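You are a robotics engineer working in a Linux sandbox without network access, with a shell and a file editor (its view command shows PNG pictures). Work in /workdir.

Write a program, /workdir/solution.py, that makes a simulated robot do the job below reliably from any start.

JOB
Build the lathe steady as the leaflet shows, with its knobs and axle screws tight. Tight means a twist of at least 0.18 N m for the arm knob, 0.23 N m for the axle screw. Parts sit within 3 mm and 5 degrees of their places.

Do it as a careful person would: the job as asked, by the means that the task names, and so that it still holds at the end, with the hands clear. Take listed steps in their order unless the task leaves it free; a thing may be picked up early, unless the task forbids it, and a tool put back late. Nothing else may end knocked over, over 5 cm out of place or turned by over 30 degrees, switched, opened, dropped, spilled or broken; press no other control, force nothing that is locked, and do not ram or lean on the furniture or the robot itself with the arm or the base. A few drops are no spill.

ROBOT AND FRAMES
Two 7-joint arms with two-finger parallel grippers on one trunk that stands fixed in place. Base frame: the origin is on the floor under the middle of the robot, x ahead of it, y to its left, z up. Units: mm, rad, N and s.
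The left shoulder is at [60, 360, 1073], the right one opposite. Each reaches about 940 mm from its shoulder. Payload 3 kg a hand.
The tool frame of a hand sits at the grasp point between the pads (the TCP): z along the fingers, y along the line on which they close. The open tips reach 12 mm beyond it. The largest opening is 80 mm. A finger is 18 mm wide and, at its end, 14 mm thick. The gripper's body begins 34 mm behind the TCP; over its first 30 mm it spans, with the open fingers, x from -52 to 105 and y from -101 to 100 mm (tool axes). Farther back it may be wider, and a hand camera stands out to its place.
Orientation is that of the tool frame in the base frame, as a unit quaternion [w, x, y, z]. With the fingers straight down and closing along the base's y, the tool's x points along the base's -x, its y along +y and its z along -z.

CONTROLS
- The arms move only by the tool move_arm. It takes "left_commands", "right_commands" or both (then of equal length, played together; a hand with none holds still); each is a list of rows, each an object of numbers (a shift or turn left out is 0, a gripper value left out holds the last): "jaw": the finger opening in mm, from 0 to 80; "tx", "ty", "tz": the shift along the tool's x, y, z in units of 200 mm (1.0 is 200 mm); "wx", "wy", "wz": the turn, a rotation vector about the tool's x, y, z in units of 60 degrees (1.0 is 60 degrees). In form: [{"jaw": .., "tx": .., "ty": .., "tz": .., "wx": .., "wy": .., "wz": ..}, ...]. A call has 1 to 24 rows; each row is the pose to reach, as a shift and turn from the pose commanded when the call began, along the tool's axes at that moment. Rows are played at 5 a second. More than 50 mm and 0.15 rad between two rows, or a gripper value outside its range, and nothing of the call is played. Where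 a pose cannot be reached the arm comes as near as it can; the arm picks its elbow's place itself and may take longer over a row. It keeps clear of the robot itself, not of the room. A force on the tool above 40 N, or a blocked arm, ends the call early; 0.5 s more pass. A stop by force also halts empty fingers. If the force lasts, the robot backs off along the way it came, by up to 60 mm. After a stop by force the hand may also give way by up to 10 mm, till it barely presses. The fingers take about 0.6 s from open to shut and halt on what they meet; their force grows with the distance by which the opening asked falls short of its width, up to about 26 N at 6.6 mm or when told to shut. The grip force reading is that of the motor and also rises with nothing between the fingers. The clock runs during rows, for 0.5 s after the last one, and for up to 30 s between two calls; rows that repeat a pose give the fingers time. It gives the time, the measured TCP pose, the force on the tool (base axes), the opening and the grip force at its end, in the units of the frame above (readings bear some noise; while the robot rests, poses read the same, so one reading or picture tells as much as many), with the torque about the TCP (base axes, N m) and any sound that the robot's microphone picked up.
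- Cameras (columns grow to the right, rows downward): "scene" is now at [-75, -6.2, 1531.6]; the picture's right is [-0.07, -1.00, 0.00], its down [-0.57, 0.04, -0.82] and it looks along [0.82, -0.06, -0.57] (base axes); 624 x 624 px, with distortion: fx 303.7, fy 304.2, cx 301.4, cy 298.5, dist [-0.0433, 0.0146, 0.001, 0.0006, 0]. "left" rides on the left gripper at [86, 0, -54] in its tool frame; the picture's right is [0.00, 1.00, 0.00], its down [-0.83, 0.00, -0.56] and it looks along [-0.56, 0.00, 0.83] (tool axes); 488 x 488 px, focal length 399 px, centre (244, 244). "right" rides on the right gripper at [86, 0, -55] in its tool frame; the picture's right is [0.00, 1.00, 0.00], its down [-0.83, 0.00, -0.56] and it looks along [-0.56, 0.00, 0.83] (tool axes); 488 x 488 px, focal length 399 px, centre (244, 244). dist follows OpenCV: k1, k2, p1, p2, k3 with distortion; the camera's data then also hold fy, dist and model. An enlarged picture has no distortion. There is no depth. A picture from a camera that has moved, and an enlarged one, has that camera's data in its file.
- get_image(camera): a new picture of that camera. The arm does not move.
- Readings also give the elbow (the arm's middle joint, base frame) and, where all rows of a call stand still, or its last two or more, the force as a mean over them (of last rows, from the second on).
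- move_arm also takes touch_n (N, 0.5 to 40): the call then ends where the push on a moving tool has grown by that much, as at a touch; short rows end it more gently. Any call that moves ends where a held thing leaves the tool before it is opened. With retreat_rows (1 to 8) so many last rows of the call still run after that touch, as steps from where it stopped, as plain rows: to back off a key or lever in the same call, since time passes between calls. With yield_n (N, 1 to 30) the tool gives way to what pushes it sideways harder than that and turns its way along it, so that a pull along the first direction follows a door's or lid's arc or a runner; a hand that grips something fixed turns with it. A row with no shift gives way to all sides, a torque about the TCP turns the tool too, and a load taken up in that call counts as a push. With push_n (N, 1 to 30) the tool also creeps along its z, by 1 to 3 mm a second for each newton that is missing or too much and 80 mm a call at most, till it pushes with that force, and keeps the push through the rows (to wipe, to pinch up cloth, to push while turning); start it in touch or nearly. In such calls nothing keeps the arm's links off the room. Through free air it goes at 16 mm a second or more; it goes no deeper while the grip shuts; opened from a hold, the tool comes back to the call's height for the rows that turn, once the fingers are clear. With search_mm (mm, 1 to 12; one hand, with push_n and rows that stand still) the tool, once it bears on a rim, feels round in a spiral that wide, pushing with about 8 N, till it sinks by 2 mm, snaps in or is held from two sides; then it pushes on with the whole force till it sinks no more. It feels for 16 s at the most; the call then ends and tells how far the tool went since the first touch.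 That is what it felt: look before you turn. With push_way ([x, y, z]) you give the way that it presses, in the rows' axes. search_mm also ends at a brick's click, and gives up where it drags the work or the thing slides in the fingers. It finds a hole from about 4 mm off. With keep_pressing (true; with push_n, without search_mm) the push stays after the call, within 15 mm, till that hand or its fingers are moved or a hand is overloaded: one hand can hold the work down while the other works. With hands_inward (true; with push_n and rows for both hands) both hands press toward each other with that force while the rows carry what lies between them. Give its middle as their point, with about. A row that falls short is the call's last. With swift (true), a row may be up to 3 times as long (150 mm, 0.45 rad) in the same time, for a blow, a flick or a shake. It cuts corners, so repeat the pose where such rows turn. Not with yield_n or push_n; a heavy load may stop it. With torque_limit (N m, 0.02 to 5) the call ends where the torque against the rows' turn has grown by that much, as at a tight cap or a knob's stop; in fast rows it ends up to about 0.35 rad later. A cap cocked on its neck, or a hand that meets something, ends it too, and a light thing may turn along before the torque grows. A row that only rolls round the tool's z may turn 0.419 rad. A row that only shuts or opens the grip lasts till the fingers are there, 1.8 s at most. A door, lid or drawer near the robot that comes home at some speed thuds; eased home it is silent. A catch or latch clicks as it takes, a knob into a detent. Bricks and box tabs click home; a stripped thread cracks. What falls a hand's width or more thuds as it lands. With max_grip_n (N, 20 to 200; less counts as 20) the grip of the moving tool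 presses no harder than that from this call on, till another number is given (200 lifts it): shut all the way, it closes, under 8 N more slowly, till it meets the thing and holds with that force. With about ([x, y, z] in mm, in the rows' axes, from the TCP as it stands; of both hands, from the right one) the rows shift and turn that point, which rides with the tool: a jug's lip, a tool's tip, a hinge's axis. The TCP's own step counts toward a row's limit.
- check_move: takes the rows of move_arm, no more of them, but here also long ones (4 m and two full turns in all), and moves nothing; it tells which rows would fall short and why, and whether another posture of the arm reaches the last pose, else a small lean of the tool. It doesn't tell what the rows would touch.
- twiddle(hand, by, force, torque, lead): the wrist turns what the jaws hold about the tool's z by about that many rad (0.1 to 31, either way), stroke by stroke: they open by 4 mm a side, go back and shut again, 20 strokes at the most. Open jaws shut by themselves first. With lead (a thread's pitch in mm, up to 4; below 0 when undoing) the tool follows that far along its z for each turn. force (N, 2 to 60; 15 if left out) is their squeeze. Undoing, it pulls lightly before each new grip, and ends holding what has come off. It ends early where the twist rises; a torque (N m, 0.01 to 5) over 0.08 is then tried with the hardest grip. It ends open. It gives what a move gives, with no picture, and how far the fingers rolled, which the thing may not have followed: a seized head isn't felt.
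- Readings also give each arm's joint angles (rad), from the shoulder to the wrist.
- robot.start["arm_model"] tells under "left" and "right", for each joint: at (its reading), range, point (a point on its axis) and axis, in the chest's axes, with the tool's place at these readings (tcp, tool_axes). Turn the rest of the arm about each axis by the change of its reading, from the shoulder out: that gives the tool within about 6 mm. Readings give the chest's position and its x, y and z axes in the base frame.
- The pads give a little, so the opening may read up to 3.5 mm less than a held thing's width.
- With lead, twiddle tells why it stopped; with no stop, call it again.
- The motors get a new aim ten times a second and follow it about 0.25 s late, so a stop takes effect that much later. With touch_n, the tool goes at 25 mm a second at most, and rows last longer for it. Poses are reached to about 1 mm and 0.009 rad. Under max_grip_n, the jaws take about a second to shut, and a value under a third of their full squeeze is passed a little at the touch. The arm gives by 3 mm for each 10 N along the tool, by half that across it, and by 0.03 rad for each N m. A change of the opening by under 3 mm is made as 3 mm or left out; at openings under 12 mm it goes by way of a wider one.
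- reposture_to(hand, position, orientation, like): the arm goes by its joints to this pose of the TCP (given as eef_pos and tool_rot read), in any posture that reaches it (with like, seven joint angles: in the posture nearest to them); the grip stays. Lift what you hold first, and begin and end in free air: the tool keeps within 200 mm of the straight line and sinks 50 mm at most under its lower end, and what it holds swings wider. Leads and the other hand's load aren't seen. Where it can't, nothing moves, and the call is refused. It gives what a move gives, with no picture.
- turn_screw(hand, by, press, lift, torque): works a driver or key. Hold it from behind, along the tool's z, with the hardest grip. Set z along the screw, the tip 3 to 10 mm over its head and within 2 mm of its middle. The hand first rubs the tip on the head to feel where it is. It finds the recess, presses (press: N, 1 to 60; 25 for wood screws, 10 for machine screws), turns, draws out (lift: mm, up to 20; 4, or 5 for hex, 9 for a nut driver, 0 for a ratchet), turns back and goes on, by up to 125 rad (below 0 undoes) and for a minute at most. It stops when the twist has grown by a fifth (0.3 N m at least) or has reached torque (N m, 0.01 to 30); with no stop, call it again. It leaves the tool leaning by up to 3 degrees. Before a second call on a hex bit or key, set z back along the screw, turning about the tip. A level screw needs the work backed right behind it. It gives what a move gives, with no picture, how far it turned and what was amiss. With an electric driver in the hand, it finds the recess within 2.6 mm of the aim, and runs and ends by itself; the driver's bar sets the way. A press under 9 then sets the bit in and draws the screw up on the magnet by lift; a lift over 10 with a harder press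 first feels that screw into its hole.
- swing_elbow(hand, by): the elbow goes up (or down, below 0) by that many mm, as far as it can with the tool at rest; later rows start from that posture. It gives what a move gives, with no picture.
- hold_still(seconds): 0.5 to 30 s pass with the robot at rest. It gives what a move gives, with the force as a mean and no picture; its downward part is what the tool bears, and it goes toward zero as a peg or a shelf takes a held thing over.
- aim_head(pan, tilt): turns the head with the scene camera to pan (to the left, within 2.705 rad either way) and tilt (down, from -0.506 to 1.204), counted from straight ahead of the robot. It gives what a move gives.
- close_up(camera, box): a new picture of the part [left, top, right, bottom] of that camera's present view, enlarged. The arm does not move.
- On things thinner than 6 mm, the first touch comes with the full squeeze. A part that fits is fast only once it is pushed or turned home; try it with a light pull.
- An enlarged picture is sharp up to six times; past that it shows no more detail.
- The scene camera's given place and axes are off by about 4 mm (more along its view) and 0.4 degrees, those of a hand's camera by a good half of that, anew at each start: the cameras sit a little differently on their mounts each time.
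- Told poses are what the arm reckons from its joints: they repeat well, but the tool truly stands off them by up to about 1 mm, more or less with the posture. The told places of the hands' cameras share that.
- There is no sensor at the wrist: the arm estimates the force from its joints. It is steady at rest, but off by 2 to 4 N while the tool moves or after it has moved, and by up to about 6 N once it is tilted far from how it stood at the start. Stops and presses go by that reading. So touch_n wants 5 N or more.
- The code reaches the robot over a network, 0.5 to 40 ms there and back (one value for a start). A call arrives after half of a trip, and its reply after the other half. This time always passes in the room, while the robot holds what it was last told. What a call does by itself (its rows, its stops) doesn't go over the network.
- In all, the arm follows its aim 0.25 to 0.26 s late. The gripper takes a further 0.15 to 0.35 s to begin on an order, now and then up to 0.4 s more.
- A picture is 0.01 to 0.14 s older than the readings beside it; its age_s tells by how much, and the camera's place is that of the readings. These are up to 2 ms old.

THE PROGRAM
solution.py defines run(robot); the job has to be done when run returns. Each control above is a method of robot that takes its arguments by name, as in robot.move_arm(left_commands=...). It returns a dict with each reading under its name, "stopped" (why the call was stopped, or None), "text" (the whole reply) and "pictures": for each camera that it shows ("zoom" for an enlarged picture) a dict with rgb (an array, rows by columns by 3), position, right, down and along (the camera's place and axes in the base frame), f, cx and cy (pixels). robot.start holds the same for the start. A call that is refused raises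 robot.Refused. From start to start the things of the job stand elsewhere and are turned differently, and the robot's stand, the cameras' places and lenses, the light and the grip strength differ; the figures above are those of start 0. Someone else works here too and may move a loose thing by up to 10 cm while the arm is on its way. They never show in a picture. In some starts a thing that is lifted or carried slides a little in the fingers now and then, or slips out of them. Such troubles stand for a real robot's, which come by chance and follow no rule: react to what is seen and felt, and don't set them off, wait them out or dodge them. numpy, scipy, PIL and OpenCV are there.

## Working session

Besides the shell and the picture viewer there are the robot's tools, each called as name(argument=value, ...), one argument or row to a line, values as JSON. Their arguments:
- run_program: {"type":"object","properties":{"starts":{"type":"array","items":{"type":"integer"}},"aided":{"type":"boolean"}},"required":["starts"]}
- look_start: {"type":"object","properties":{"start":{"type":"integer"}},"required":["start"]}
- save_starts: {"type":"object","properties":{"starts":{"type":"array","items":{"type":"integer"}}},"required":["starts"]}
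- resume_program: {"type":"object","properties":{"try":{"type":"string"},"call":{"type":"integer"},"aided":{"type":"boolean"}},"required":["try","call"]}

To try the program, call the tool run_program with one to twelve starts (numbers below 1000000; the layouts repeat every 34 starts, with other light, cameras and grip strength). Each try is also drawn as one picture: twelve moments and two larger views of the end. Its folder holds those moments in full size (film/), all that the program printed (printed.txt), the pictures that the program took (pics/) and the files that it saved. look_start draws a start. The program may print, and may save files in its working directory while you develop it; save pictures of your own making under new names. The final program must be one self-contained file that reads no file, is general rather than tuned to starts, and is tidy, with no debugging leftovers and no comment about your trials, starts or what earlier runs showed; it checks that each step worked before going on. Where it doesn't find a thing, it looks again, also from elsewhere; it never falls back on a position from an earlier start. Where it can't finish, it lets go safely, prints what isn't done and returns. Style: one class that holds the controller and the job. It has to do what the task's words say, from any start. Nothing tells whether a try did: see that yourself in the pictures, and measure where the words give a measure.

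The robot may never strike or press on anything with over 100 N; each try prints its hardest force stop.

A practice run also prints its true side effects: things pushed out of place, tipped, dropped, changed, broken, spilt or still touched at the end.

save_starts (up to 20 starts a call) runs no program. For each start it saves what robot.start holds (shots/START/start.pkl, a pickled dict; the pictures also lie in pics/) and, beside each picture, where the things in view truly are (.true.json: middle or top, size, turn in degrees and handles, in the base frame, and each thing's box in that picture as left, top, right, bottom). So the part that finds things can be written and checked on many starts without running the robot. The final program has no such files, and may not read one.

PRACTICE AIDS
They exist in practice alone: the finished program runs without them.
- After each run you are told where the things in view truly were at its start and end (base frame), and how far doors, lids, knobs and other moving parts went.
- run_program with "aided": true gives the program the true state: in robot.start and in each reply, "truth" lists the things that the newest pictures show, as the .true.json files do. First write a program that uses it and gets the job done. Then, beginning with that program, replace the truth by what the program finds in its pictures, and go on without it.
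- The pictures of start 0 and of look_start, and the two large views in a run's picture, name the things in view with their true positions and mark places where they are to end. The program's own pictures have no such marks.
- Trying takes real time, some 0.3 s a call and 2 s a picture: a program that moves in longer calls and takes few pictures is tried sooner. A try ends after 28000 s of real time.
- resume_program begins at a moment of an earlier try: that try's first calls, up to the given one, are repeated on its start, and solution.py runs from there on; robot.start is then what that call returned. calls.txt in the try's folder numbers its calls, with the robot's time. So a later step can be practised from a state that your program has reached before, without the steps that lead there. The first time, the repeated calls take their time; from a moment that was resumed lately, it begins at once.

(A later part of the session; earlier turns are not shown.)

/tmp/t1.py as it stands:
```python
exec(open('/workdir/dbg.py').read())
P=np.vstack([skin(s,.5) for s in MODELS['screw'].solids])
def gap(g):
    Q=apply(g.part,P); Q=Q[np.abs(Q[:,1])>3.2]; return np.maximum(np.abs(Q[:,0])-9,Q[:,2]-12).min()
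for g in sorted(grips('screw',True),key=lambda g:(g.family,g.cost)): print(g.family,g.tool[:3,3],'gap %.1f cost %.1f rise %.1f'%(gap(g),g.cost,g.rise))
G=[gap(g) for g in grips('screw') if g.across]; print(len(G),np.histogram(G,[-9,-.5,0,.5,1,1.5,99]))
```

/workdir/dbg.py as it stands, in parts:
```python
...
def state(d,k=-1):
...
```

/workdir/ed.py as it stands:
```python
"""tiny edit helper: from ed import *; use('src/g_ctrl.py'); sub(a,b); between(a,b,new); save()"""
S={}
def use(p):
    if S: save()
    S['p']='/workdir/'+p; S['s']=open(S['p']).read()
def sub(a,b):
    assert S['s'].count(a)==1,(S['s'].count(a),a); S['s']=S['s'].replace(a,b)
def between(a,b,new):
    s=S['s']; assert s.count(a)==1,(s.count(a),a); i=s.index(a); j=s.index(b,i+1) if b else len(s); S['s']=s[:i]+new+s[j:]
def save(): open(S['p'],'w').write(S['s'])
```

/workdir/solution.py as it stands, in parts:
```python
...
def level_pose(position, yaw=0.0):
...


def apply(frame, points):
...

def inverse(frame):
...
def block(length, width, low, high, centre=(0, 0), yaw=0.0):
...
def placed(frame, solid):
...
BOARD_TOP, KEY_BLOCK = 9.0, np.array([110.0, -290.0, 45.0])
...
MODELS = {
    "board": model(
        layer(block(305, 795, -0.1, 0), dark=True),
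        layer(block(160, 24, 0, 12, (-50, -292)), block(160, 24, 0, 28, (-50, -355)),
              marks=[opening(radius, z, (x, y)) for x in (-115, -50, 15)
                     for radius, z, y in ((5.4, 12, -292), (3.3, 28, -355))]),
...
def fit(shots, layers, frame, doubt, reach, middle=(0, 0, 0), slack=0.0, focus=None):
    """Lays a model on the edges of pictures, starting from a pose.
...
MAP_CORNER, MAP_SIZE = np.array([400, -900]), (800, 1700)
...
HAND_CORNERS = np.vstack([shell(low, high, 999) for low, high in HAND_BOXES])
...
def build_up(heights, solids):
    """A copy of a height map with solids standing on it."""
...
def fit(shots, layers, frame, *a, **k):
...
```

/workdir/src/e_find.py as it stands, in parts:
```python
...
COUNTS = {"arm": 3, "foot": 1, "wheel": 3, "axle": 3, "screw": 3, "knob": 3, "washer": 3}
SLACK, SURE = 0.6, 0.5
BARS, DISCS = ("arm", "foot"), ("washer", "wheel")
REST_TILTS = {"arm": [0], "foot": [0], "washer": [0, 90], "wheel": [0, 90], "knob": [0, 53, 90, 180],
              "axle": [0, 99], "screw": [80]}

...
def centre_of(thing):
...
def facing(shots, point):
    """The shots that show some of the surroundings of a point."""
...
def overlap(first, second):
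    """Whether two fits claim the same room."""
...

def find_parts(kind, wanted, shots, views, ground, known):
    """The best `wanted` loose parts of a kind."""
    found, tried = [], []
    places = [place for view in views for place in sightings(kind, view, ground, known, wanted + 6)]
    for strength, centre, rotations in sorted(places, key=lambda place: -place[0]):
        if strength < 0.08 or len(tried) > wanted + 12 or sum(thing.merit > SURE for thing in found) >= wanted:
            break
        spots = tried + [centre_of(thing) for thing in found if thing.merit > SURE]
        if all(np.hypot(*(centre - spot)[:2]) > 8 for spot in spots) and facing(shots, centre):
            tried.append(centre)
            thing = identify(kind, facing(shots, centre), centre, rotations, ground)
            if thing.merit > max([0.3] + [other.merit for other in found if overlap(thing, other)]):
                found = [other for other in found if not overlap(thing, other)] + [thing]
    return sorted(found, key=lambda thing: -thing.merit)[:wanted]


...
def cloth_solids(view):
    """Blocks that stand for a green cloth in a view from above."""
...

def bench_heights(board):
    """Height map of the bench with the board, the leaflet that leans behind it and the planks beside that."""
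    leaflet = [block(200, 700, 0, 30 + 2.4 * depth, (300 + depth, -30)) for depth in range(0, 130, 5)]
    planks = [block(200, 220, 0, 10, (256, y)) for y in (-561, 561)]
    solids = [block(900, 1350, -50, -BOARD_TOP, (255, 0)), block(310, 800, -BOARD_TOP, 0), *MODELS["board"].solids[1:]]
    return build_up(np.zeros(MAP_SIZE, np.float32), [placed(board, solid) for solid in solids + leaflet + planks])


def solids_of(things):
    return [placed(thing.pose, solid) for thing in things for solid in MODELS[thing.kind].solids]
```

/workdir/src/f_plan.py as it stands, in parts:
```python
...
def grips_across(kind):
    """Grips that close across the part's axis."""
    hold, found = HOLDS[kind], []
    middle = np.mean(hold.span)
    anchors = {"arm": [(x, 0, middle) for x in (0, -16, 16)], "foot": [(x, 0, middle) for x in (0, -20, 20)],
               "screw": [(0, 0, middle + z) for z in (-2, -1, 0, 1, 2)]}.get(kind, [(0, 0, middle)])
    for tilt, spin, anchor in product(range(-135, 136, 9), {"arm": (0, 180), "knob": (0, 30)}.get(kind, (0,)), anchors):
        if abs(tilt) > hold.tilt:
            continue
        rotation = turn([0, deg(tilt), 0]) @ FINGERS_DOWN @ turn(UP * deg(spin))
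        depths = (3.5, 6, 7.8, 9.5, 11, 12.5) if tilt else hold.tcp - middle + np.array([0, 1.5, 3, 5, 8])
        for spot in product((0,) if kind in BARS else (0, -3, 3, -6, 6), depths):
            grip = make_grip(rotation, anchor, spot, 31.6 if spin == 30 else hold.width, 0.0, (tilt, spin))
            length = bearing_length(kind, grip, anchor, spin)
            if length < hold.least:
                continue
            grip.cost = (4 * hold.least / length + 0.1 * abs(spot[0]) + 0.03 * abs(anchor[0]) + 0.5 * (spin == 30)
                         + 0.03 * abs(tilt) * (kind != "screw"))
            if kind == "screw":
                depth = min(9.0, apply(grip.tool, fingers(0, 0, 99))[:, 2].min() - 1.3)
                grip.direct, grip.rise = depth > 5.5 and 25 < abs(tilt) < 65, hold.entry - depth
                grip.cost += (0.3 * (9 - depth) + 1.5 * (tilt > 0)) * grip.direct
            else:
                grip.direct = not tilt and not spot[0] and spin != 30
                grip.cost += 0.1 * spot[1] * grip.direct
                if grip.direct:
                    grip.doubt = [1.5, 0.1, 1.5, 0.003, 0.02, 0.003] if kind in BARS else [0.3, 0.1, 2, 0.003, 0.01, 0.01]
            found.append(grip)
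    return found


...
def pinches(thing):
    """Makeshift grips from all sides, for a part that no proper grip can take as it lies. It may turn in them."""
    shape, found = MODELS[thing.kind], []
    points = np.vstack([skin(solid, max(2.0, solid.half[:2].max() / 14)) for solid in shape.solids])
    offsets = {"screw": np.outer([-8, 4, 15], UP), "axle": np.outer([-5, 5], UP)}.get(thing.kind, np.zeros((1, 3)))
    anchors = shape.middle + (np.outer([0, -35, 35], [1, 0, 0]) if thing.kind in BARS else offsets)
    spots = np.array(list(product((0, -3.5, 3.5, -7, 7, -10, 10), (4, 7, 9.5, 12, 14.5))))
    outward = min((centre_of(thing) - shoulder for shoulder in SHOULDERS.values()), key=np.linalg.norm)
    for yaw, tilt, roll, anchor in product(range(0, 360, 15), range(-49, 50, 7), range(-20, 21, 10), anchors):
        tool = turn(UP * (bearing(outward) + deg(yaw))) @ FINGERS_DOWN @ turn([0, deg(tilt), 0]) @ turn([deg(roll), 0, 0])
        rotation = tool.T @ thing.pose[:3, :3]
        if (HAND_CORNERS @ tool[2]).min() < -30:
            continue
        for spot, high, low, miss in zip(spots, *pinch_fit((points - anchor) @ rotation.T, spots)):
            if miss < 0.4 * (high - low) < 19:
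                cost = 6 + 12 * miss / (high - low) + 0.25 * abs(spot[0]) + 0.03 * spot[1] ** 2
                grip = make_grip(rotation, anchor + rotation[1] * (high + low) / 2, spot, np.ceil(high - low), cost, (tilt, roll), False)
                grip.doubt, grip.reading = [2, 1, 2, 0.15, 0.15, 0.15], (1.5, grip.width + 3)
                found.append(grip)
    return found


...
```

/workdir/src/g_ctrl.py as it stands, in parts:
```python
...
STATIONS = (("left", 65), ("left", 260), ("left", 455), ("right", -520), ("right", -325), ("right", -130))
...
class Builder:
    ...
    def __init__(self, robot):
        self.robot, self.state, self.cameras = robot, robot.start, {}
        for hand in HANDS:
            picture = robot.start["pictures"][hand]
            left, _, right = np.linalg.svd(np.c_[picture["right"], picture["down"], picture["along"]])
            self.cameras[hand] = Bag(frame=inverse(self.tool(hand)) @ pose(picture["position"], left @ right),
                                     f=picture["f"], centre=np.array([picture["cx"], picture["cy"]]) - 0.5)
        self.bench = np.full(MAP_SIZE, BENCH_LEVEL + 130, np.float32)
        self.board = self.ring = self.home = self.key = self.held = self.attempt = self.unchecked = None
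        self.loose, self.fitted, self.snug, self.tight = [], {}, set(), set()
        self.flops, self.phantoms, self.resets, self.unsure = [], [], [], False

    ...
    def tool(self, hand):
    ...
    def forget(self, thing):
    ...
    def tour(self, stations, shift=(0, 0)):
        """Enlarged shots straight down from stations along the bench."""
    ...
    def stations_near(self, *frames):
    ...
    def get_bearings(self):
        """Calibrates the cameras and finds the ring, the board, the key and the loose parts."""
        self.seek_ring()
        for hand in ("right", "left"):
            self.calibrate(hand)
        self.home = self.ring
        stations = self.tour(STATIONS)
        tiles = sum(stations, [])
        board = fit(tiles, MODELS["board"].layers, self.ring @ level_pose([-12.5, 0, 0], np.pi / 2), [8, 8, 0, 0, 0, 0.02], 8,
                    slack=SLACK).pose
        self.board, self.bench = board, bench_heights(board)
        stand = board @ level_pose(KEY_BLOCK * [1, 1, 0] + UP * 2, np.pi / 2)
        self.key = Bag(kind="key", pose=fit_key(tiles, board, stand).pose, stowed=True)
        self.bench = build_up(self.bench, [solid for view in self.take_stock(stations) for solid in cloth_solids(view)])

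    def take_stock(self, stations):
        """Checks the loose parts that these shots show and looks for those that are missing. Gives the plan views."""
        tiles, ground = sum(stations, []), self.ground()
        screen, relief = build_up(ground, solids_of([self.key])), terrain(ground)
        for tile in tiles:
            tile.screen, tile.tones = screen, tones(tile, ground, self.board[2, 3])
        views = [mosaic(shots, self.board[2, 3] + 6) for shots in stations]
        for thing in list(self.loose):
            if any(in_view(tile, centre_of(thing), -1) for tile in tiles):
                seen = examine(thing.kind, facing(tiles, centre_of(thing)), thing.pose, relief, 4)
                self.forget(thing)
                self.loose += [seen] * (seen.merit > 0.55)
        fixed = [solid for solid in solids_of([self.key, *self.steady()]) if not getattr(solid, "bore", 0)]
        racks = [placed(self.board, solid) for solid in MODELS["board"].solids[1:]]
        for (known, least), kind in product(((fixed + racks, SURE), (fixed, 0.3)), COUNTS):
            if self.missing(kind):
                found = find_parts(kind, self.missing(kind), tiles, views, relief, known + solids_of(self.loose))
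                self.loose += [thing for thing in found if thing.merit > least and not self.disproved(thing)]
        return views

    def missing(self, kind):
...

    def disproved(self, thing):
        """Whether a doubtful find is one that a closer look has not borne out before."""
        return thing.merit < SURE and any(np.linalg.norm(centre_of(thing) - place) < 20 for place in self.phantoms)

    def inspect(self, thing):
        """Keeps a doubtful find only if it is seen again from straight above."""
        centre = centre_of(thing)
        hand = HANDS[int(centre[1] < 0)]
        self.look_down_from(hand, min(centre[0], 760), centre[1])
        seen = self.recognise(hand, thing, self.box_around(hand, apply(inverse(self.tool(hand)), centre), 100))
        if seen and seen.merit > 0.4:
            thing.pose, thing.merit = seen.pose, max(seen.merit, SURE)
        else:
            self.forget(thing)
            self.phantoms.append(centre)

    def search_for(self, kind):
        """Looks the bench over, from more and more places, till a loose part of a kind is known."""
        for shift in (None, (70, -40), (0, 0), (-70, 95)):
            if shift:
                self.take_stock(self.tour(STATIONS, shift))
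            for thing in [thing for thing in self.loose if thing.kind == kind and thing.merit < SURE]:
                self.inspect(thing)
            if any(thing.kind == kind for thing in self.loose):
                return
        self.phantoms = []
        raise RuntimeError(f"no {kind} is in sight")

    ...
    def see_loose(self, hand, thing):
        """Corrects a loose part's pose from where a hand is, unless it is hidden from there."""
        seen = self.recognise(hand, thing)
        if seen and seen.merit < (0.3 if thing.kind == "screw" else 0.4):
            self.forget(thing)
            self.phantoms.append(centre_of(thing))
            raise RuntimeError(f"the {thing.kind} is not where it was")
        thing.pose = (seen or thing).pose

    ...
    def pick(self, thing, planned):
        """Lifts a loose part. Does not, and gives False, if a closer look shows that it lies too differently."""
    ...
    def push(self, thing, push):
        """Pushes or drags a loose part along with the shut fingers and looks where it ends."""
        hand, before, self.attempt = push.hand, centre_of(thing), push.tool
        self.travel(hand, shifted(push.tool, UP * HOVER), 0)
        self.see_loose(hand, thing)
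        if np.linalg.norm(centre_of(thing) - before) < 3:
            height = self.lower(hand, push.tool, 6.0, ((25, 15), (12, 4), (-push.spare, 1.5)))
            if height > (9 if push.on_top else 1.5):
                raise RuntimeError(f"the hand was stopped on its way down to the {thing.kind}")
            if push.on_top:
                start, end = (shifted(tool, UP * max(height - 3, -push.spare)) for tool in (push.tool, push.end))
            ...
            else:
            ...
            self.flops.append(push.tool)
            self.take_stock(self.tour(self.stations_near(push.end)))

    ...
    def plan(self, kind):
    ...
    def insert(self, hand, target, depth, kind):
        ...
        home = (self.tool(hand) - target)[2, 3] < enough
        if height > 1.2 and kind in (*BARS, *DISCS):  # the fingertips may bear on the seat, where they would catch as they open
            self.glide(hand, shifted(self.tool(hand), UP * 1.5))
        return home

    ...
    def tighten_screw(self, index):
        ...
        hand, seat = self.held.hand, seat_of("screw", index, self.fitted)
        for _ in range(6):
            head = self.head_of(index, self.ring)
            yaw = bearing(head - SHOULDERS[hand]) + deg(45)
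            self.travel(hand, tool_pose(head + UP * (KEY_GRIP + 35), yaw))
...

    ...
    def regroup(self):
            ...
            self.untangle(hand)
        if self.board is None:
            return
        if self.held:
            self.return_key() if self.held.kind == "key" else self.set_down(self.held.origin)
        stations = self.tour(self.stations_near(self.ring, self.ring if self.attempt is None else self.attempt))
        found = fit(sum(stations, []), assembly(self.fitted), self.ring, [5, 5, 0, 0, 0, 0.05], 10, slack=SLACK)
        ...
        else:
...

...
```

```bash
cd /workdir; cp -r src src_bak11; cat > /tmp/e.py <<'EOF'
from ed import *
use('src/f_plan.py')
sub('''    anchors = {"arm": [(x, 0, middle) for x in (0, -16, 16)], "foot": [(x, 0, middle) for x in (0, -20, 20)],
               "screw": [(0, 0, middle + z) for z in (-2, -1, 0, 1, 2)]}.get(kind, [(0, 0, middle)])
''','''    anchors = {"arm": [(x, 0, middle) for x in (0, -16, 16, -33, 33, -49, 49)],
               "foot": [(x, 0, middle) for x in (0, -20, 20, -45, 45)],
               "screw": [(0, 0, middle + z) for z in (-2, -1, 0, 1, 2)]}.get(kind, [(0, 0, middle)])
''')
sub('grip.direct = not tilt and not spot[0] and spin != 30\n', 'grip.direct = not tilt and not spot[0] and spin != 30 and abs(anchor[0]) < 25\n')
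sub('''        if (HAND_CORNERS @ tool[2]).min() < -30:
''','''        if (HAND_CORNERS @ tool[2]).min() < -30 or thing.kind in BARS and np.abs(rotation[1]).max() < 0.97:
''')
save()
use('src/e_find.py')
sub('''SLACK, SURE = 0.6, 0.5
BARS, DISCS = ("arm", "foot"), ("washer", "wheel")
''','''BARS, DISCS = ("arm", "foot"), ("washer", "wheel")
SLACK, SURE = 0.6, {kind: 0.65 if kind in BARS + DISCS else 0.5 for kind in COUNTS}
''')
sub('''    found, tried = [], []
''','''    found, tried = [], []
''')
sub('''        if strength < 0.08 or len(tried) > wanted + 12 or sum(thing.merit > SURE for thing in found) >= wanted:
            break
        spots = tried + [centre_of(thing) for thing in found if thing.merit > SURE]
        if all(np.hypot(*(centre - spot)[:2]) > 8 for spot in spots) and facing(shots, centre):
''','''        sure = [centre_of(thing) for thing in found if thing.merit > SURE[kind]]
        if strength < 0.08 or len(tried) > wanted + 12 or len(sure) >= wanted:
            break
        if all(np.hypot(*(centre - spot)[:2]) > 8 for spot in tried + sure) and facing(shots, centre):
''')
sub('''def find_parts(kind, wanted, shots, views, ground, known):
    """The best `wanted` loose parts of a kind."""
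''','''def disproved(thing, phantoms):
    """Whether a find is like one that a closer look has not borne out."""
    return any(other.kind == thing.kind and thing.merit < min(other.merit + 0.1, 0.75)
               and np.linalg.norm(centre_of(thing) - centre_of(other)) < 20 for other in phantoms)


def find_parts(kind, wanted, shots, views, ground, known, phantoms):
    """The best `wanted` loose parts of a kind."""
''')
sub('''            if thing.merit > max([0.3] + [other.merit for other in found if overlap(thing, other)]):
''','''            rivals = [other.merit for other in found if overlap(thing, other)]
            if thing.merit > max([0.3, *rivals]) and not disproved(thing, phantoms):
''')
between('def bench_heights(board):','def solids_of','''def table_heights(board):
    """Height map of the table around the board, with the leaflet that leans behind that and the planks beside it."""
    leaflet = [block(200, 700, 0, 30 + 2.4 * depth, (300 + depth, -30)) for depth in range(0, 130, 5)]
    planks = [block(200, 220, 0, 10, (256, y)) for y in (-561, 561)]
    solids = [block(900, 1350, -50, -BOARD_TOP, (255, 0)), *leaflet, *planks]
    return build_up(np.zeros(MAP_SIZE, np.float32), [placed(board, solid) for solid in solids])


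def bench_heights(table, board):
    """Height map of the table with the board on it."""
    solids = [block(310, 800, -BOARD_TOP, 0), *MODELS["board"].solids[1:]]
    return build_up(table, [placed(board, solid) for solid in solids])


def fit_board(shots, frame):
    return fit(shots, MODELS["board"].layers, frame, [8, 8, 0, 0, 0, 0.02], 10, slack=SLACK).pose


''')
save()
use('src/g_ctrl.py')
sub('self.board = self.ring = self.home = self.key = self.held','self.table = self.board = self.ring = self.home = self.key = self.held')
sub('''        board = fit(tiles, MODELS["board"].layers, self.ring @ level_pose([-12.5, 0, 0], np.pi / 2), [8, 8, 0, 0, 0, 0.02], 8,
                    slack=SLACK).pose
        self.board, self.bench = board, bench_heights(board)
''','''        self.board = board = fit_board(tiles, self.ring @ level_pose([-12.5, 0, 0], np.pi / 2))
        self.bench = bench_heights(table_heights(board), board)
''')
sub('''        self.bench = build_up(self.bench, [solid for view in self.take_stock(stations) for solid in cloth_solids(view)])
''','''        self.table = build_up(table_heights(board), [solid for view in self.take_stock(stations) for solid in cloth_solids(view)])
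        self.bench = bench_heights(self.table, board)

    def review(self, *frames):
        """Shots of the bench around some poses, or of all of it if they show that the board has slid."""
        stations = self.tour(self.stations_near(*frames))
        corners = MODELS["board"].solids[0].cloud
        if np.abs(apply(fit_board(sum(stations, []), self.board), corners) - apply(self.board, corners)).max() > 2.5:
            stations = self.tour(STATIONS)
            moved = fit_board(sum(stations, []), self.board) @ inverse(self.board)
            self.board, self.key.pose = moved @ self.board, moved @ self.key.pose
            self.bench = bench_heights(self.table, self.board)
        return stations
''')
sub('''        for (known, least), kind in product(((fixed + racks, SURE), (fixed, 0.3)), COUNTS):
            if self.missing(kind):
                found = find_parts(kind, self.missing(kind), tiles, views, relief, known + solids_of(self.loose))
                self.loose += [thing for thing in found if thing.merit > least and not self.disproved(thing)]
''','''        for (known, strict), kind in product(((fixed + racks, True), (fixed, False)), COUNTS):
            if self.missing(kind):
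                found = find_parts(kind, self.missing(kind), tiles, views, relief, known + solids_of(self.loose), self.phantoms)
                self.loose += [thing for thing in found if thing.merit > SURE[kind] or not strict]
''')
between('    def disproved(self, thing):','    def inspect','')
sub('''            thing.pose, thing.merit = seen.pose, max(seen.merit, SURE)
        else:
            self.forget(thing)
            self.phantoms.append(centre)
''','''            thing.pose, thing.merit = seen.pose, max(seen.merit, SURE[thing.kind])
        else:
            self.forget(thing)
            self.phantoms.append(thing)
''')
sub('thing.merit < SURE]:','thing.merit < SURE[kind]]:')
sub('self.phantoms.append(centre_of(thing))','self.phantoms.append(thing)')
sub('self.take_stock(self.tour(self.stations_near(push.end)))','self.take_stock(self.review(push.end))')
sub('stations = self.tour(self.stations_near(self.ring, self.ring if self.attempt is None else self.attempt))','stations = self.review(self.ring, self.ring if self.attempt is None else self.attempt)')
sub('''        if self.board is None:
            return
        if self.held:''','''        if self.table is None:
            return
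        if self.held:''')
sub('''        if height > 1.2 and kind in (*BARS, *DISCS):  # the fingertips may bear on the seat, where they would catch as they open
''','''        if kind == "arm" or height > 1.2 and kind in BARS + DISCS:  # fingertips that bear on the seat would catch as they open
''')
sub('''        for _ in range(6):
            try:
                if self.unsure:''','''        for _ in range(8):
            try:
                if self.unsure:''')
save()
EOF
PYTHONPATH=. python3 /tmp/e.py; grep -n "bench_heights\|SURE\|find_parts\|disproved" *.py tails/*.py | grep -v "^solution.py"; cat plansim.py | head -120
```

```text
dat2.py:27:    ground=build_up(bench_heights(B),solids_of([R])); screen=build_up(ground,solids_of([key])); tiles=[s for g in stations for s in g]
dbg.py:9:    b.bench=np.maximum(bench_heights(b.board),np.where(b.bench>bench_heights(b.board)+2,b.bench,0))
det.py:8:        t=time.time(); S.things+=find_parts(kind,c,S.tiles,views,G,known+solids_of(S.things)); S.times[kind]=round(time.time()-t,1)
fails.py:3:    b=Builder.__new__(Builder); vars(b).update(pickle.load(open(f,'rb'))); b.bench=bench_heights(b.board); return b
gen.py:17:    key=Bag(kind='key',pose=turned(B@level_pose([110,-289,2.5],np.pi/2),heading(r.uniform(0,7))*deg(2),apply(B,[110,-289,22])),stowed=True); H=bench_heights(B); things=[]
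gen2.py:11:    r=np.random.default_rng(n); c=[p for k,p,*_ in T if k=='ring'][0]; B=pose([c[0],c[1],749]); ring=Bag(kind='ring',pose=B@level_pose([0,-12.5,0],-np.pi/2)); H=bench_heights(B)
gen3.py:4:    r=np.random.default_rng(n); S=pickle.load(open(f'/workdir/gen/{2000+n%20}.pkl','rb')); B=S.board; H=bench_heights(B); note=[]
mock.py:13:        s.bench=bench_heights(s.board); s.start=s.reply(); s.start['pictures']={h:s.render(h) for h in HANDS}
plansim.py:5:        s.board=S.board; s.ring=s.home=S.ring.pose; s.key=S.key; s.loose=[Bag(**vars(t)) for t in S.things]; s.bench=bench_heights(s.board)
t1.py:16:    ground=build_up(bench_heights(B),solids_of([R])); screen=build_up(ground,solids_of([key]))
# planner only: python3 plansim.py files...
exec(open('/workdir/dbg.py').read())
class Sim(Builder):
    def __init__(s,S):
        s.board=S.board; s.ring=s.home=S.ring.pose; s.key=S.key; s.loose=[Bag(**vars(t)) for t in S.things]; s.bench=bench_heights(s.board)
        s.held=s.attempt=s.unchecked=None; s.fitted={}; s.snug=set(); s.tight=set(); s.flops=[]; s.resets=[]; s.notes=[]; s.unsure=False
    def pick(s,thing,stance):
        s.thing=thing
        if stance.grip.reading[0]==1.5 and stance.grip.doubt[0]==2: s.notes.append('PINCH')
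        if stance.cost>14: s.notes.append('tight-%s:%.0f'%(thing.kind,stance.cost))
        return True
    def set_down(s,stance): t=s.thing; s.notes.append(t.kind[:2]); t.pose=lowered(t.kind,stance.tool@stance.grip.part,terrain(s.ground()))
    def mount(s,index,stance): k=s.thing.kind; s.forget(s.thing); s.fitted[k,index]=seat_of(k,index,s.fitted); s.tight.update([(k,index)]*(k=='knob')); s.snug.add((k,index))
    def push(s,thing,push):
        s.notes.append('PUSH-'+thing.kind); s.flops.append(push.tool); way=(push.end-push.tool)[:3,3]
        thing.pose=lowered(thing.kind,levelled(thing.kind,shifted(thing.pose,unit(way)*(np.linalg.norm(way)-3))),terrain(s.ground()))
    def slide_ring(s,goal): s.ring=goal; s.notes.append('slide')
    def search_for(s,kind): pass
    def take_key(s): pass
def sim(f):
    b=Sim(pickle.load(open(f,'rb'))); t=time.process_time(); res='ok'
    try:
        for _ in range(60):
            step,*a=b.next_step()
            if step.__name__=='tighten_screw': break
            step(*a)
    except RuntimeError as e:
        res='FAIL '+str(e); pickle.dump({k:v for k,v in vars(b).items() if k!='bench'},open('/tmp/fail_%s'%os.path.basename(f),'wb'))
    print(os.path.basename(f),res,'%.0fs'%(time.process_time()-t),*b.notes,flush=True)
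if __name__=='__main__':
    for f in sys.argv[1:]: sim(f)
```

```bash
cd /workdir; cat dbg.py; head -5 dat2.py det.py mock.py gen.py gen2.py gen3.py fails.py; cat devtail.py | head -70; cat mk.sh mocks.sh plansims.sh
```

```text
exec(open('/workdir/dev.py').read())
import pickle,time
np.set_printoptions(precision=2,suppress=True,linewidth=220)
def state(d,k=-1):
    b=Builder.__new__(Builder); fs=sorted(glob.glob(d+'/state*.pkl')); fs=fs[:k+1 or None]
    for f in fs:
        s=pickle.load(open(f,'rb')); B=s.pop('bench'); vars(b).update(s)
        if B is not None: b.bench=B.astype(np.float32)
    b.bench=np.maximum(bench_heights(b.board),np.where(b.bench>bench_heights(b.board)+2,b.bench,0))
    return b
def top(b,c,r=90,k=2):
    H=b.heights(); x,y=(c[:2]-MAP_CORNER).astype(int); P=H[x-r:x+r,y-r:y+r][::-1,::-1]
    return cv2.resize(cv2.applyColorMap(np.clip((P-735)*5,0,255).astype(np.uint8),cv2.COLORMAP_TURBO)[...,::-1],None,fx=k,fy=k,interpolation=0)
def why(b,kind):
    ims=[]
    for t in [t for t in b.loose if t.kind==kind]:
        room=margins(b.heights(t)); P=b.picks(t,grips(kind),room)
        print(kind,centre_of(t),'tilt %.0f>%.0f'%(np.degrees(tilt_of(t.pose)),np.degrees(bearing(t.pose[:3,2]))),{h:sorted({p.grip.family for p in v.values()}) for h,v in P.items()})
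        ims.append(top(b,centre_of(t)))
    room=margins(b.heights())
    for i in range(COUNTS[kind]):
        if (kind,i) not in b.fitted:
            F=b.ring@seat_of(kind,i,b.fitted); print('  seat',i,F[:3,3],{h:len(stances(h,twins(kind,F),grips(kind,True),room)) for h in HANDS})
    return ims
==> dat2.py <==
# survey data as independent tiles: base(n) -> stations (lists of tiles), board, ring, maps
exec(open('/workdir/dat.py').read())
import os
K={'steady foot':'foot','slotted arm':'arm','clamp washer':'washer','brass axle':'axle','steady wheel':'wheel','arm knob':'knob','axle screw':'screw'}
def base(n):

==> det.py <==
exec(open('/workdir/dat2.py').read())
COL={'arm':(255,0,255),'foot':(0,255,255),'wheel':(0,255,0),'knob':(255,255,0),'axle':(0,0,255),'screw':(255,0,0),'washer':(255,0,0)}
def scene(n):
    S=base(n); t0=time.time(); G=terrain(S.ground); S.G=G
    views=[mosaic(g,S.board[2,3]+6) for g in S.stations]; S.views=views

==> mock.py <==
"""offline mock: python3 mock.py N [tail]"""
import sys,os,glob,pickle
N=sys.argv[1]; os.makedirs(f'/tmp/mock{N}',exist_ok=True); os.chdir(f'/tmp/mock{N}'); os.system('rm -f *.jpg *.pkl')
for f in sorted(glob.glob('/workdir/src/[a-g]_*.py'))+['/workdir/devtail.py']+sys.argv[2:]: exec(compile(open(f).read(),f,'exec'))
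M0=pose([86,0,-54.5],np.array([[0,1,0],[-.8274,0,-.5616],[-.5616,0,.8274]]).T)

==> gen.py <==
# random layouts like the known ones -> gen/N.pkl
exec(open('/workdir/dbg.py').read())
S=pickle.load(open('/workdir/pics/known.pkl','rb'))
P={k:[(inverse(B)@t.pose) for B,T,_ in S.values() for t in T if t.kind==k] for k in COUNTS}
def settle(kind,F,H):

==> gen2.py <==
# scenes from the truth lists of layouts 0..19 (2 knobs + 2 screws borrowed) -> gen/2000+N.pkl
src=open('/workdir/gen.py').read(); exec(src[:src.index('def make(')])
import re
NAMES={'steady foot':'foot','slotted arm':'arm','clamp washer':'washer','brass axle':'axle','steady wheel':'wheel','arm knob':'knob','axle screw':'screw','steady ring':'ring'}
L={}

==> gen3.py <==
# truth scenes with three parts moved / tumbled -> gen/3000+N.pkl
src=open('/workdir/gen.py').read(); exec(src[:src.index('def make')])
for n in range(int(sys.argv[1]),int(sys.argv[2])):
    r=np.random.default_rng(n); S=pickle.load(open(f'/workdir/gen/{2000+n%20}.pkl','rb')); B=S.board; H=bench_heights(B); note=[]
    for k,i in enumerate(r.permutation(len(S.things))[:4]):

==> fails.py <==
exec(open('/workdir/dbg.py').read())
def load_fail(f):
    b=Builder.__new__(Builder); vars(b).update(pickle.load(open(f,'rb'))); b.bench=bench_heights(b.board); return b
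if __name__=='__main__':
    ims=[]


# ======== development logging (not part of the final program)
import sys, time, traceback, pickle
LOG = open('log.txt', 'w')
np.set_printoptions(precision=2, suppress=True, linewidth=220)
DEV = Bag(depth=0, calls=0, b=None, truth={}, pics=0, t0=time.time())
def log(*a):
    t = DEV.b.state['t'] if DEV.b else 0
    print('%4d %6.1f %s' % (DEV.calls, t, ' ' * DEV.depth) + ' '.join(str(x) for x in a), file=LOG, flush=True)
def desc(F):
    return '%s tilt%.1f>%d yaw%.1f' % (F[:3, 3].round(1), np.degrees(tilt_of(F)), np.degrees(bearing(F[:3, 2])), np.degrees(bearing(F[:3, 0])))
def tdesc(F):
    yaw, lean = attitude(F)
    return '%s yaw%d lean%d>%d' % (F[:3, 3].round(1), np.degrees(yaw), np.degrees(np.linalg.norm(lean)), np.degrees(bearing(lean)))
def short(x):
    if isinstance(x, np.ndarray) and x.shape == (4, 4): return tdesc(x) if x[2, 2] < -0.2 else desc(x)
    if isinstance(x, Bag):
        if hasattr(x, 'push'): return ('TOP ' if x.push.on_top else '') + 'PLAN PUSH cost %.1f | %s | %s %s -> %s' % (x.push.cost, short(x.thing), x.push.hand, tdesc(x.push.tool), x.push.end[:3, 3].round())
        if hasattr(x, 'pick'): return 'PLAN idx %s cost %.1f | %s | pick %s | put %s' % (getattr(x, 'index', '?'), x.cost, short(getattr(x, 'thing', '')), short(x.pick), short(x.put))
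        if hasattr(x, 'grip') and hasattr(x, 'tool'): return '%s %s g%s%s open%d' % (x.hand, tdesc(x.tool), x.grip.family, x.grip.tool[:3, 3].round(1), x.opening)
        if hasattr(x, 'pose'): return '%s %s m%.2f' % (getattr(x, 'kind', ''), desc(x.pose), getattr(x, 'merit', 0))
        return ''
    if isinstance(x, float): return '%.2f' % x
    if isinstance(x, (list, tuple)): return ''
    return str(x) if isinstance(x, (str, int, bool, np.floating, np.bool_)) else ''
def traced(name, args=True, result=True):
    inner = getattr(Builder, name)
    def outer(self, *a, **k):
        DEV.b = self
        if args: log('>' + name, *[short(x) for x in a[:args if args is not True else None]])
        DEV.depth += 1; t = time.process_time()
        try: r = inner(self, *a, **k)
        except Exception as e:
            if not getattr(e, 'told', 0): log('!!', name, repr(e)); e.told = 1
            raise
        finally: DEV.depth -= 1
        if result and r is not None: log('<' + name, short(r), '(%.0fs)' % (time.process_time() - t) if time.process_time() - t > 3 else '')
        return r
    setattr(Builder, name, outer)
for n in 'ease_knob centre_arm get_bearings slide_ring add regroup start_screw free_key tighten_knob tighten_screw take_key return_key wind_up seek_ring calibrate inspect'.split(): traced(n)
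for n in 'pick set_down mount push'.split(): traced(n, 1 if n == 'mount' else 0)
traced('confirm', 0); traced('plan', 0); traced('plan_clearing', 0); traced('insert', 0)
_call = Builder.call
def call(self, control, **k):
    DEV.b = self
    try: r = _call(self, control, **k)
    except self.robot.Refused as e: log('REFUSED', control, e); raise
    DEV.calls += 1
    if r.get('truth'):
        DEV.truth = r['truth']
    hand = k.get('hand') or ('left' if 'left_commands' in k else 'right')
    if r['stopped'] or control in ('twiddle', 'turn_screw', 'swing_elbow', 'reposture_to') or 'search_mm' in k or 'push_n' in k:
        extra = [l for l in r['text'].split('\n') if not l.startswith(('stopped', 'stops so', 't:', 'left_', 'right_', 'chest', 'head')) and 'joints allow' not in l and 'truth' not in l]
        log('*', control, {a: b for a, b in k.items() if 'commands' not in a and a != 'hand'}, tdesc(self.tool(hand)), 'F', r.get(hand + '_wrist_force'), 'Tz', r.get(hand + '_ft_torque', [0] * 3)[2], 'w', self.jaw(hand), str(r['stopped'])[:110], extra or '')
    return r
Builder.call = call
_lower = Builder.lower
def lower(self, hand, target, *a, **k):
    r = _lower(self, hand, target, *a, **k); e = inverse(target) @ self.tool(hand)
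    log('lower', hand, 'off', (self.tool(hand) - target)[:3, 3], 'rot %.1f' % np.degrees(np.linalg.norm(turn_vector(e[:3, :3]))), 'F', self.state[hand + '_wrist_force'], 'str %d' % posture(hand, target)[0]); return r
Builder.lower = lower
_jaw = Builder.set_jaw
def set_jaw(self, hand, opening):
    _jaw(self, hand, opening)
    if opening == 0: log('shut', self.jaw(hand))
Builder.set_jaw = set_jaw
NAMES = {'steady foot': 'foot', 'slotted arm': 'arm', 'clamp washer': 'washer', 'brass axle': 'axle', 'steady wheel': 'wheel', 'arm knob': 'knob', 'axle screw': 'screw', 'steady ring': 'ring'}
def overlay(shots, layers, F, tag, focus=None):
    s = shots[0]; im = np.ascontiguousarray(s.image.astype(np.uint8))
cat src/[a-g]_*.py devtail.py $1 > solution.py
export OMP_NUM_THREADS=1
echo "$@" | tr ' ' '\n' | xargs -P2 -I{} sh -c 'timeout 500 python3 mock.py {} > /tmp/o{}.txt 2>&1'
for n in "$@"; do echo "== $n relays $(grep -c 'idx None' /tmp/mock$n/log.txt)"; grep -E "MOCK (COL|UNR)|!!|END|Trace|Error" /tmp/mock$n/log.txt | cut -c1-200 | awk "!s[\$1]++" | head -${MAXL:-6}; tail -3 /tmp/o$n.txt | grep -v -E "Setback|built|Not done|Giving"; done
export OMP_NUM_THREADS=1
for n in "$@"; do echo gen/$n.pkl; done | xargs -P2 -n3 python3 plansim.py 2>&1
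```

```bash
cd /workdir; sed -i 's/bench_heights(/bench_of(/g' dat2.py dbg.py fails.py gen.py gen2.py gen3.py mock.py plansim.py t1.py; echo 'def bench_of(B): return bench_heights(table_heights(B),B)' >> dev.py; sed -i '4a def bench_of(B): return bench_heights(table_heights(B),B)' mock.py; sed -i 's/known+solids_of(S.things))/known+solids_of(S.things),[])/' det.py
cat > /tmp/e.py <<'EOF'
from ed import *
use('src/g_ctrl.py')
sub('if seen and seen.merit > 0.4:','if seen and seen.merit > SURE[thing.kind] - 0.1:')
save()
EOF
PYTHONPATH=. python3 /tmp/e.py; sed -n 70,200p devtail.py; cat > /tmp/t.py <<'EOF'
exec(open('/workdir/dbg.py').read())
b=state('runs/029_start36',3)
b.flops=[]
t=time.time(); p=b.plan('arm'); print(time.time()-t, p.index, p.cost, p.pick.tool[:3,3], p.pick.grip.family, p.pick.grip.tool[:3,3], p.pick.opening, p.put.tool[:3,3])
EOF
python3 /tmp/t.py
```

```text
    s = shots[0]; im = np.ascontiguousarray(s.image.astype(np.uint8))
    for u in project(s, apply(F, outline(s, layers, F, 4, focus)[0])): im[int(u[1] + .5), int(u[0] + .5)] = (255, 0, 255)
    cv2.imwrite('f%04d_%s.jpg' % (DEV.calls, tag), im[..., ::-1], [cv2.IMWRITE_JPEG_QUALITY, 92])
_fit = fit
def fit(shots, layers, frame, *a, **k):
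    r = _fit(shots, layers, frame, *a, **k); who = sys._getframe(1).f_code.co_name
    if who == '<genexpr>': who = sys._getframe(2).f_code.co_name
    if who == 'best_of': who = sys._getframe(3).f_code.co_name
    if who == 'see_arm': DEV.arm.append(r)
    who = who.replace('sight_ring', 'see_ring')
    if who in ('see_ring', 'see_held', 'seat_in', 'see_seated', 'regroup', 'get_bearings', 'return_key', 'fit_key'):
        if who in ('see_ring', 'see_seated', 'see_held'): DEV.fits.append((r, frame, shots, layers)); return r
        log('fit', who, 'd', (r.pose - frame)[:3, 3], 'r', np.degrees(turn_vector(r.pose[:3, :3] @ frame[:3, :3].T)).round(1), 'match %.2f/%d' % (r.match, r.seen))
        if len(shots) == 1 and who != 'seat_in': overlay(shots, layers, r.pose, who)
    return r
DEV.fits = []
def summed(name):
    inner = getattr(Builder, name)
    def outer(self, *a):
        res = None
        try: res = inner(self, *a); return res
        finally:
            if DEV.fits:
                F = DEV.fits[0][1]; r, _, shots, layers = max(DEV.fits, key=lambda f: f[0].match + 9 * (f[0].pose is getattr(res, 'pose', None) or self.held is not None and f[0].pose is self.held.part))
                log('fit', name, 'd', (r.pose - F)[:3, 3], 'r', np.degrees(turn_vector(r.pose[:3, :3] @ F[:3, :3].T)).round(1)[0 if name == 'see_held' else 2:], 'match %.2f/%d' % (r.match, r.seen), 'of', ' '.join('%d' % (100 * f[0].match) for f in DEV.fits) if len(DEV.fits) > 1 else '')
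                overlay(shots, layers, r.pose, name); DEV.fits = []
    setattr(Builder, name, outer)
summed('sight_ring'); summed('see_seated'); summed('see_held')
def true_seats(b):
    T = DEV.truth.get('things', []) if isinstance(DEV.truth, dict) else DEV.truth
    ring = [t for t in T if isinstance(t, dict) and t.get('name') == 'steady ring']
    if not ring: return
    c = np.array(ring[0]['centre'][:2]) + 12.5 * b.ring[:2, 0]; R = level_pose([*c, b.ring[2, 3]], bearing(b.ring[:3, 0]))
    near = [(NAMES[t['name']], apply(inverse(R), t['centre'])) for t in T if t.get('name') in NAMES and t is not ring[0]]
    log('TRUE ring d', c - b.ring[:2, 3], *['%s r%.1f a%.1f z%.0f;' % (k, np.hypot(*p[:2]), np.degrees(bearing(p)), p[2]) for k, p in near if np.hypot(*p[:2]) < 140 and k in ('arm', 'axle', 'knob', 'screw')])
_arm = Builder.see_arm
def see_arm(self, shot, index):
    r = _arm(self, shot, index); e = inverse(seat_of('arm', index, {})) @ self.fitted['arm', index]
    log('arm%d' % index, r, 'at', e[:2, 3], 'yaw %.1f' % np.degrees(bearing(e[:3, 0])), 'hole', apply(e, [HOLE, 0, 0])[:2] - [HOLE, 0], ' '.join('%.2f/%d' % (f.match, f.seen) for f in DEV.arm)); DEV.arm = []; true_seats(self)
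    return r
Builder.see_arm = see_arm; DEV.arm = []
_examine = examine
def examine(kind, shots, frame, ground, reach):
    r = _examine(kind, shots, frame, ground, reach)
    if sys._getframe(1).f_code.co_name == 'recognise':
        log('seen', short(r), 'd', centre_of(r) - apply(frame, MODELS[kind].middle)); overlay(shots, MODELS[kind].layers, r.pose, 'pick')
    return r
_stock = Builder.take_stock
def take_stock(self, stations):
    r = _stock(self, stations); log('stock: ring', desc(self.ring), 'key', desc(self.key.pose), 'missing', {k: self.missing(k) for k in COUNTS if self.missing(k)})
    for k in COUNTS: log('   ', k, *['%s t%d m%.2f;' % (centre_of(t).round().astype(int), np.degrees(tilt_of(t.pose)), t.merit) for t in self.loose if t.kind == k])
    return r
Builder.take_stock = take_stock
_persist = Builder.persist
def persist(self, step, *a):
    r = _persist(self, step, *a)
    state = {k: v for k, v in vars(self).items() if k not in ('robot', 'state', 'bench')}
    state['bench'] = self.bench.astype(np.float16) if not hasattr(DEV, 'saved') or DEV.saved is not self.bench else None; DEV.saved = self.bench
    pickle.dump(state, open('state%04d.pkl' % DEV.calls, 'wb'))
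    return r
Builder.persist = persist
_run = run
def run(robot):
    try: _run(robot)
    except Exception: log(traceback.format_exc()); raise
    finally:
        log('END undone', DEV.b.undone(), 'real %.0f' % (time.time() - DEV.t0), 'cpu %.0f' % time.process_time())
0.30976080894470215 None 13.467127308080794 [715.44 384.99 755.49] (-9, 180) [-50.49  -0.    15.38] 36.0 [634.58 143.93 766.5 ]
```

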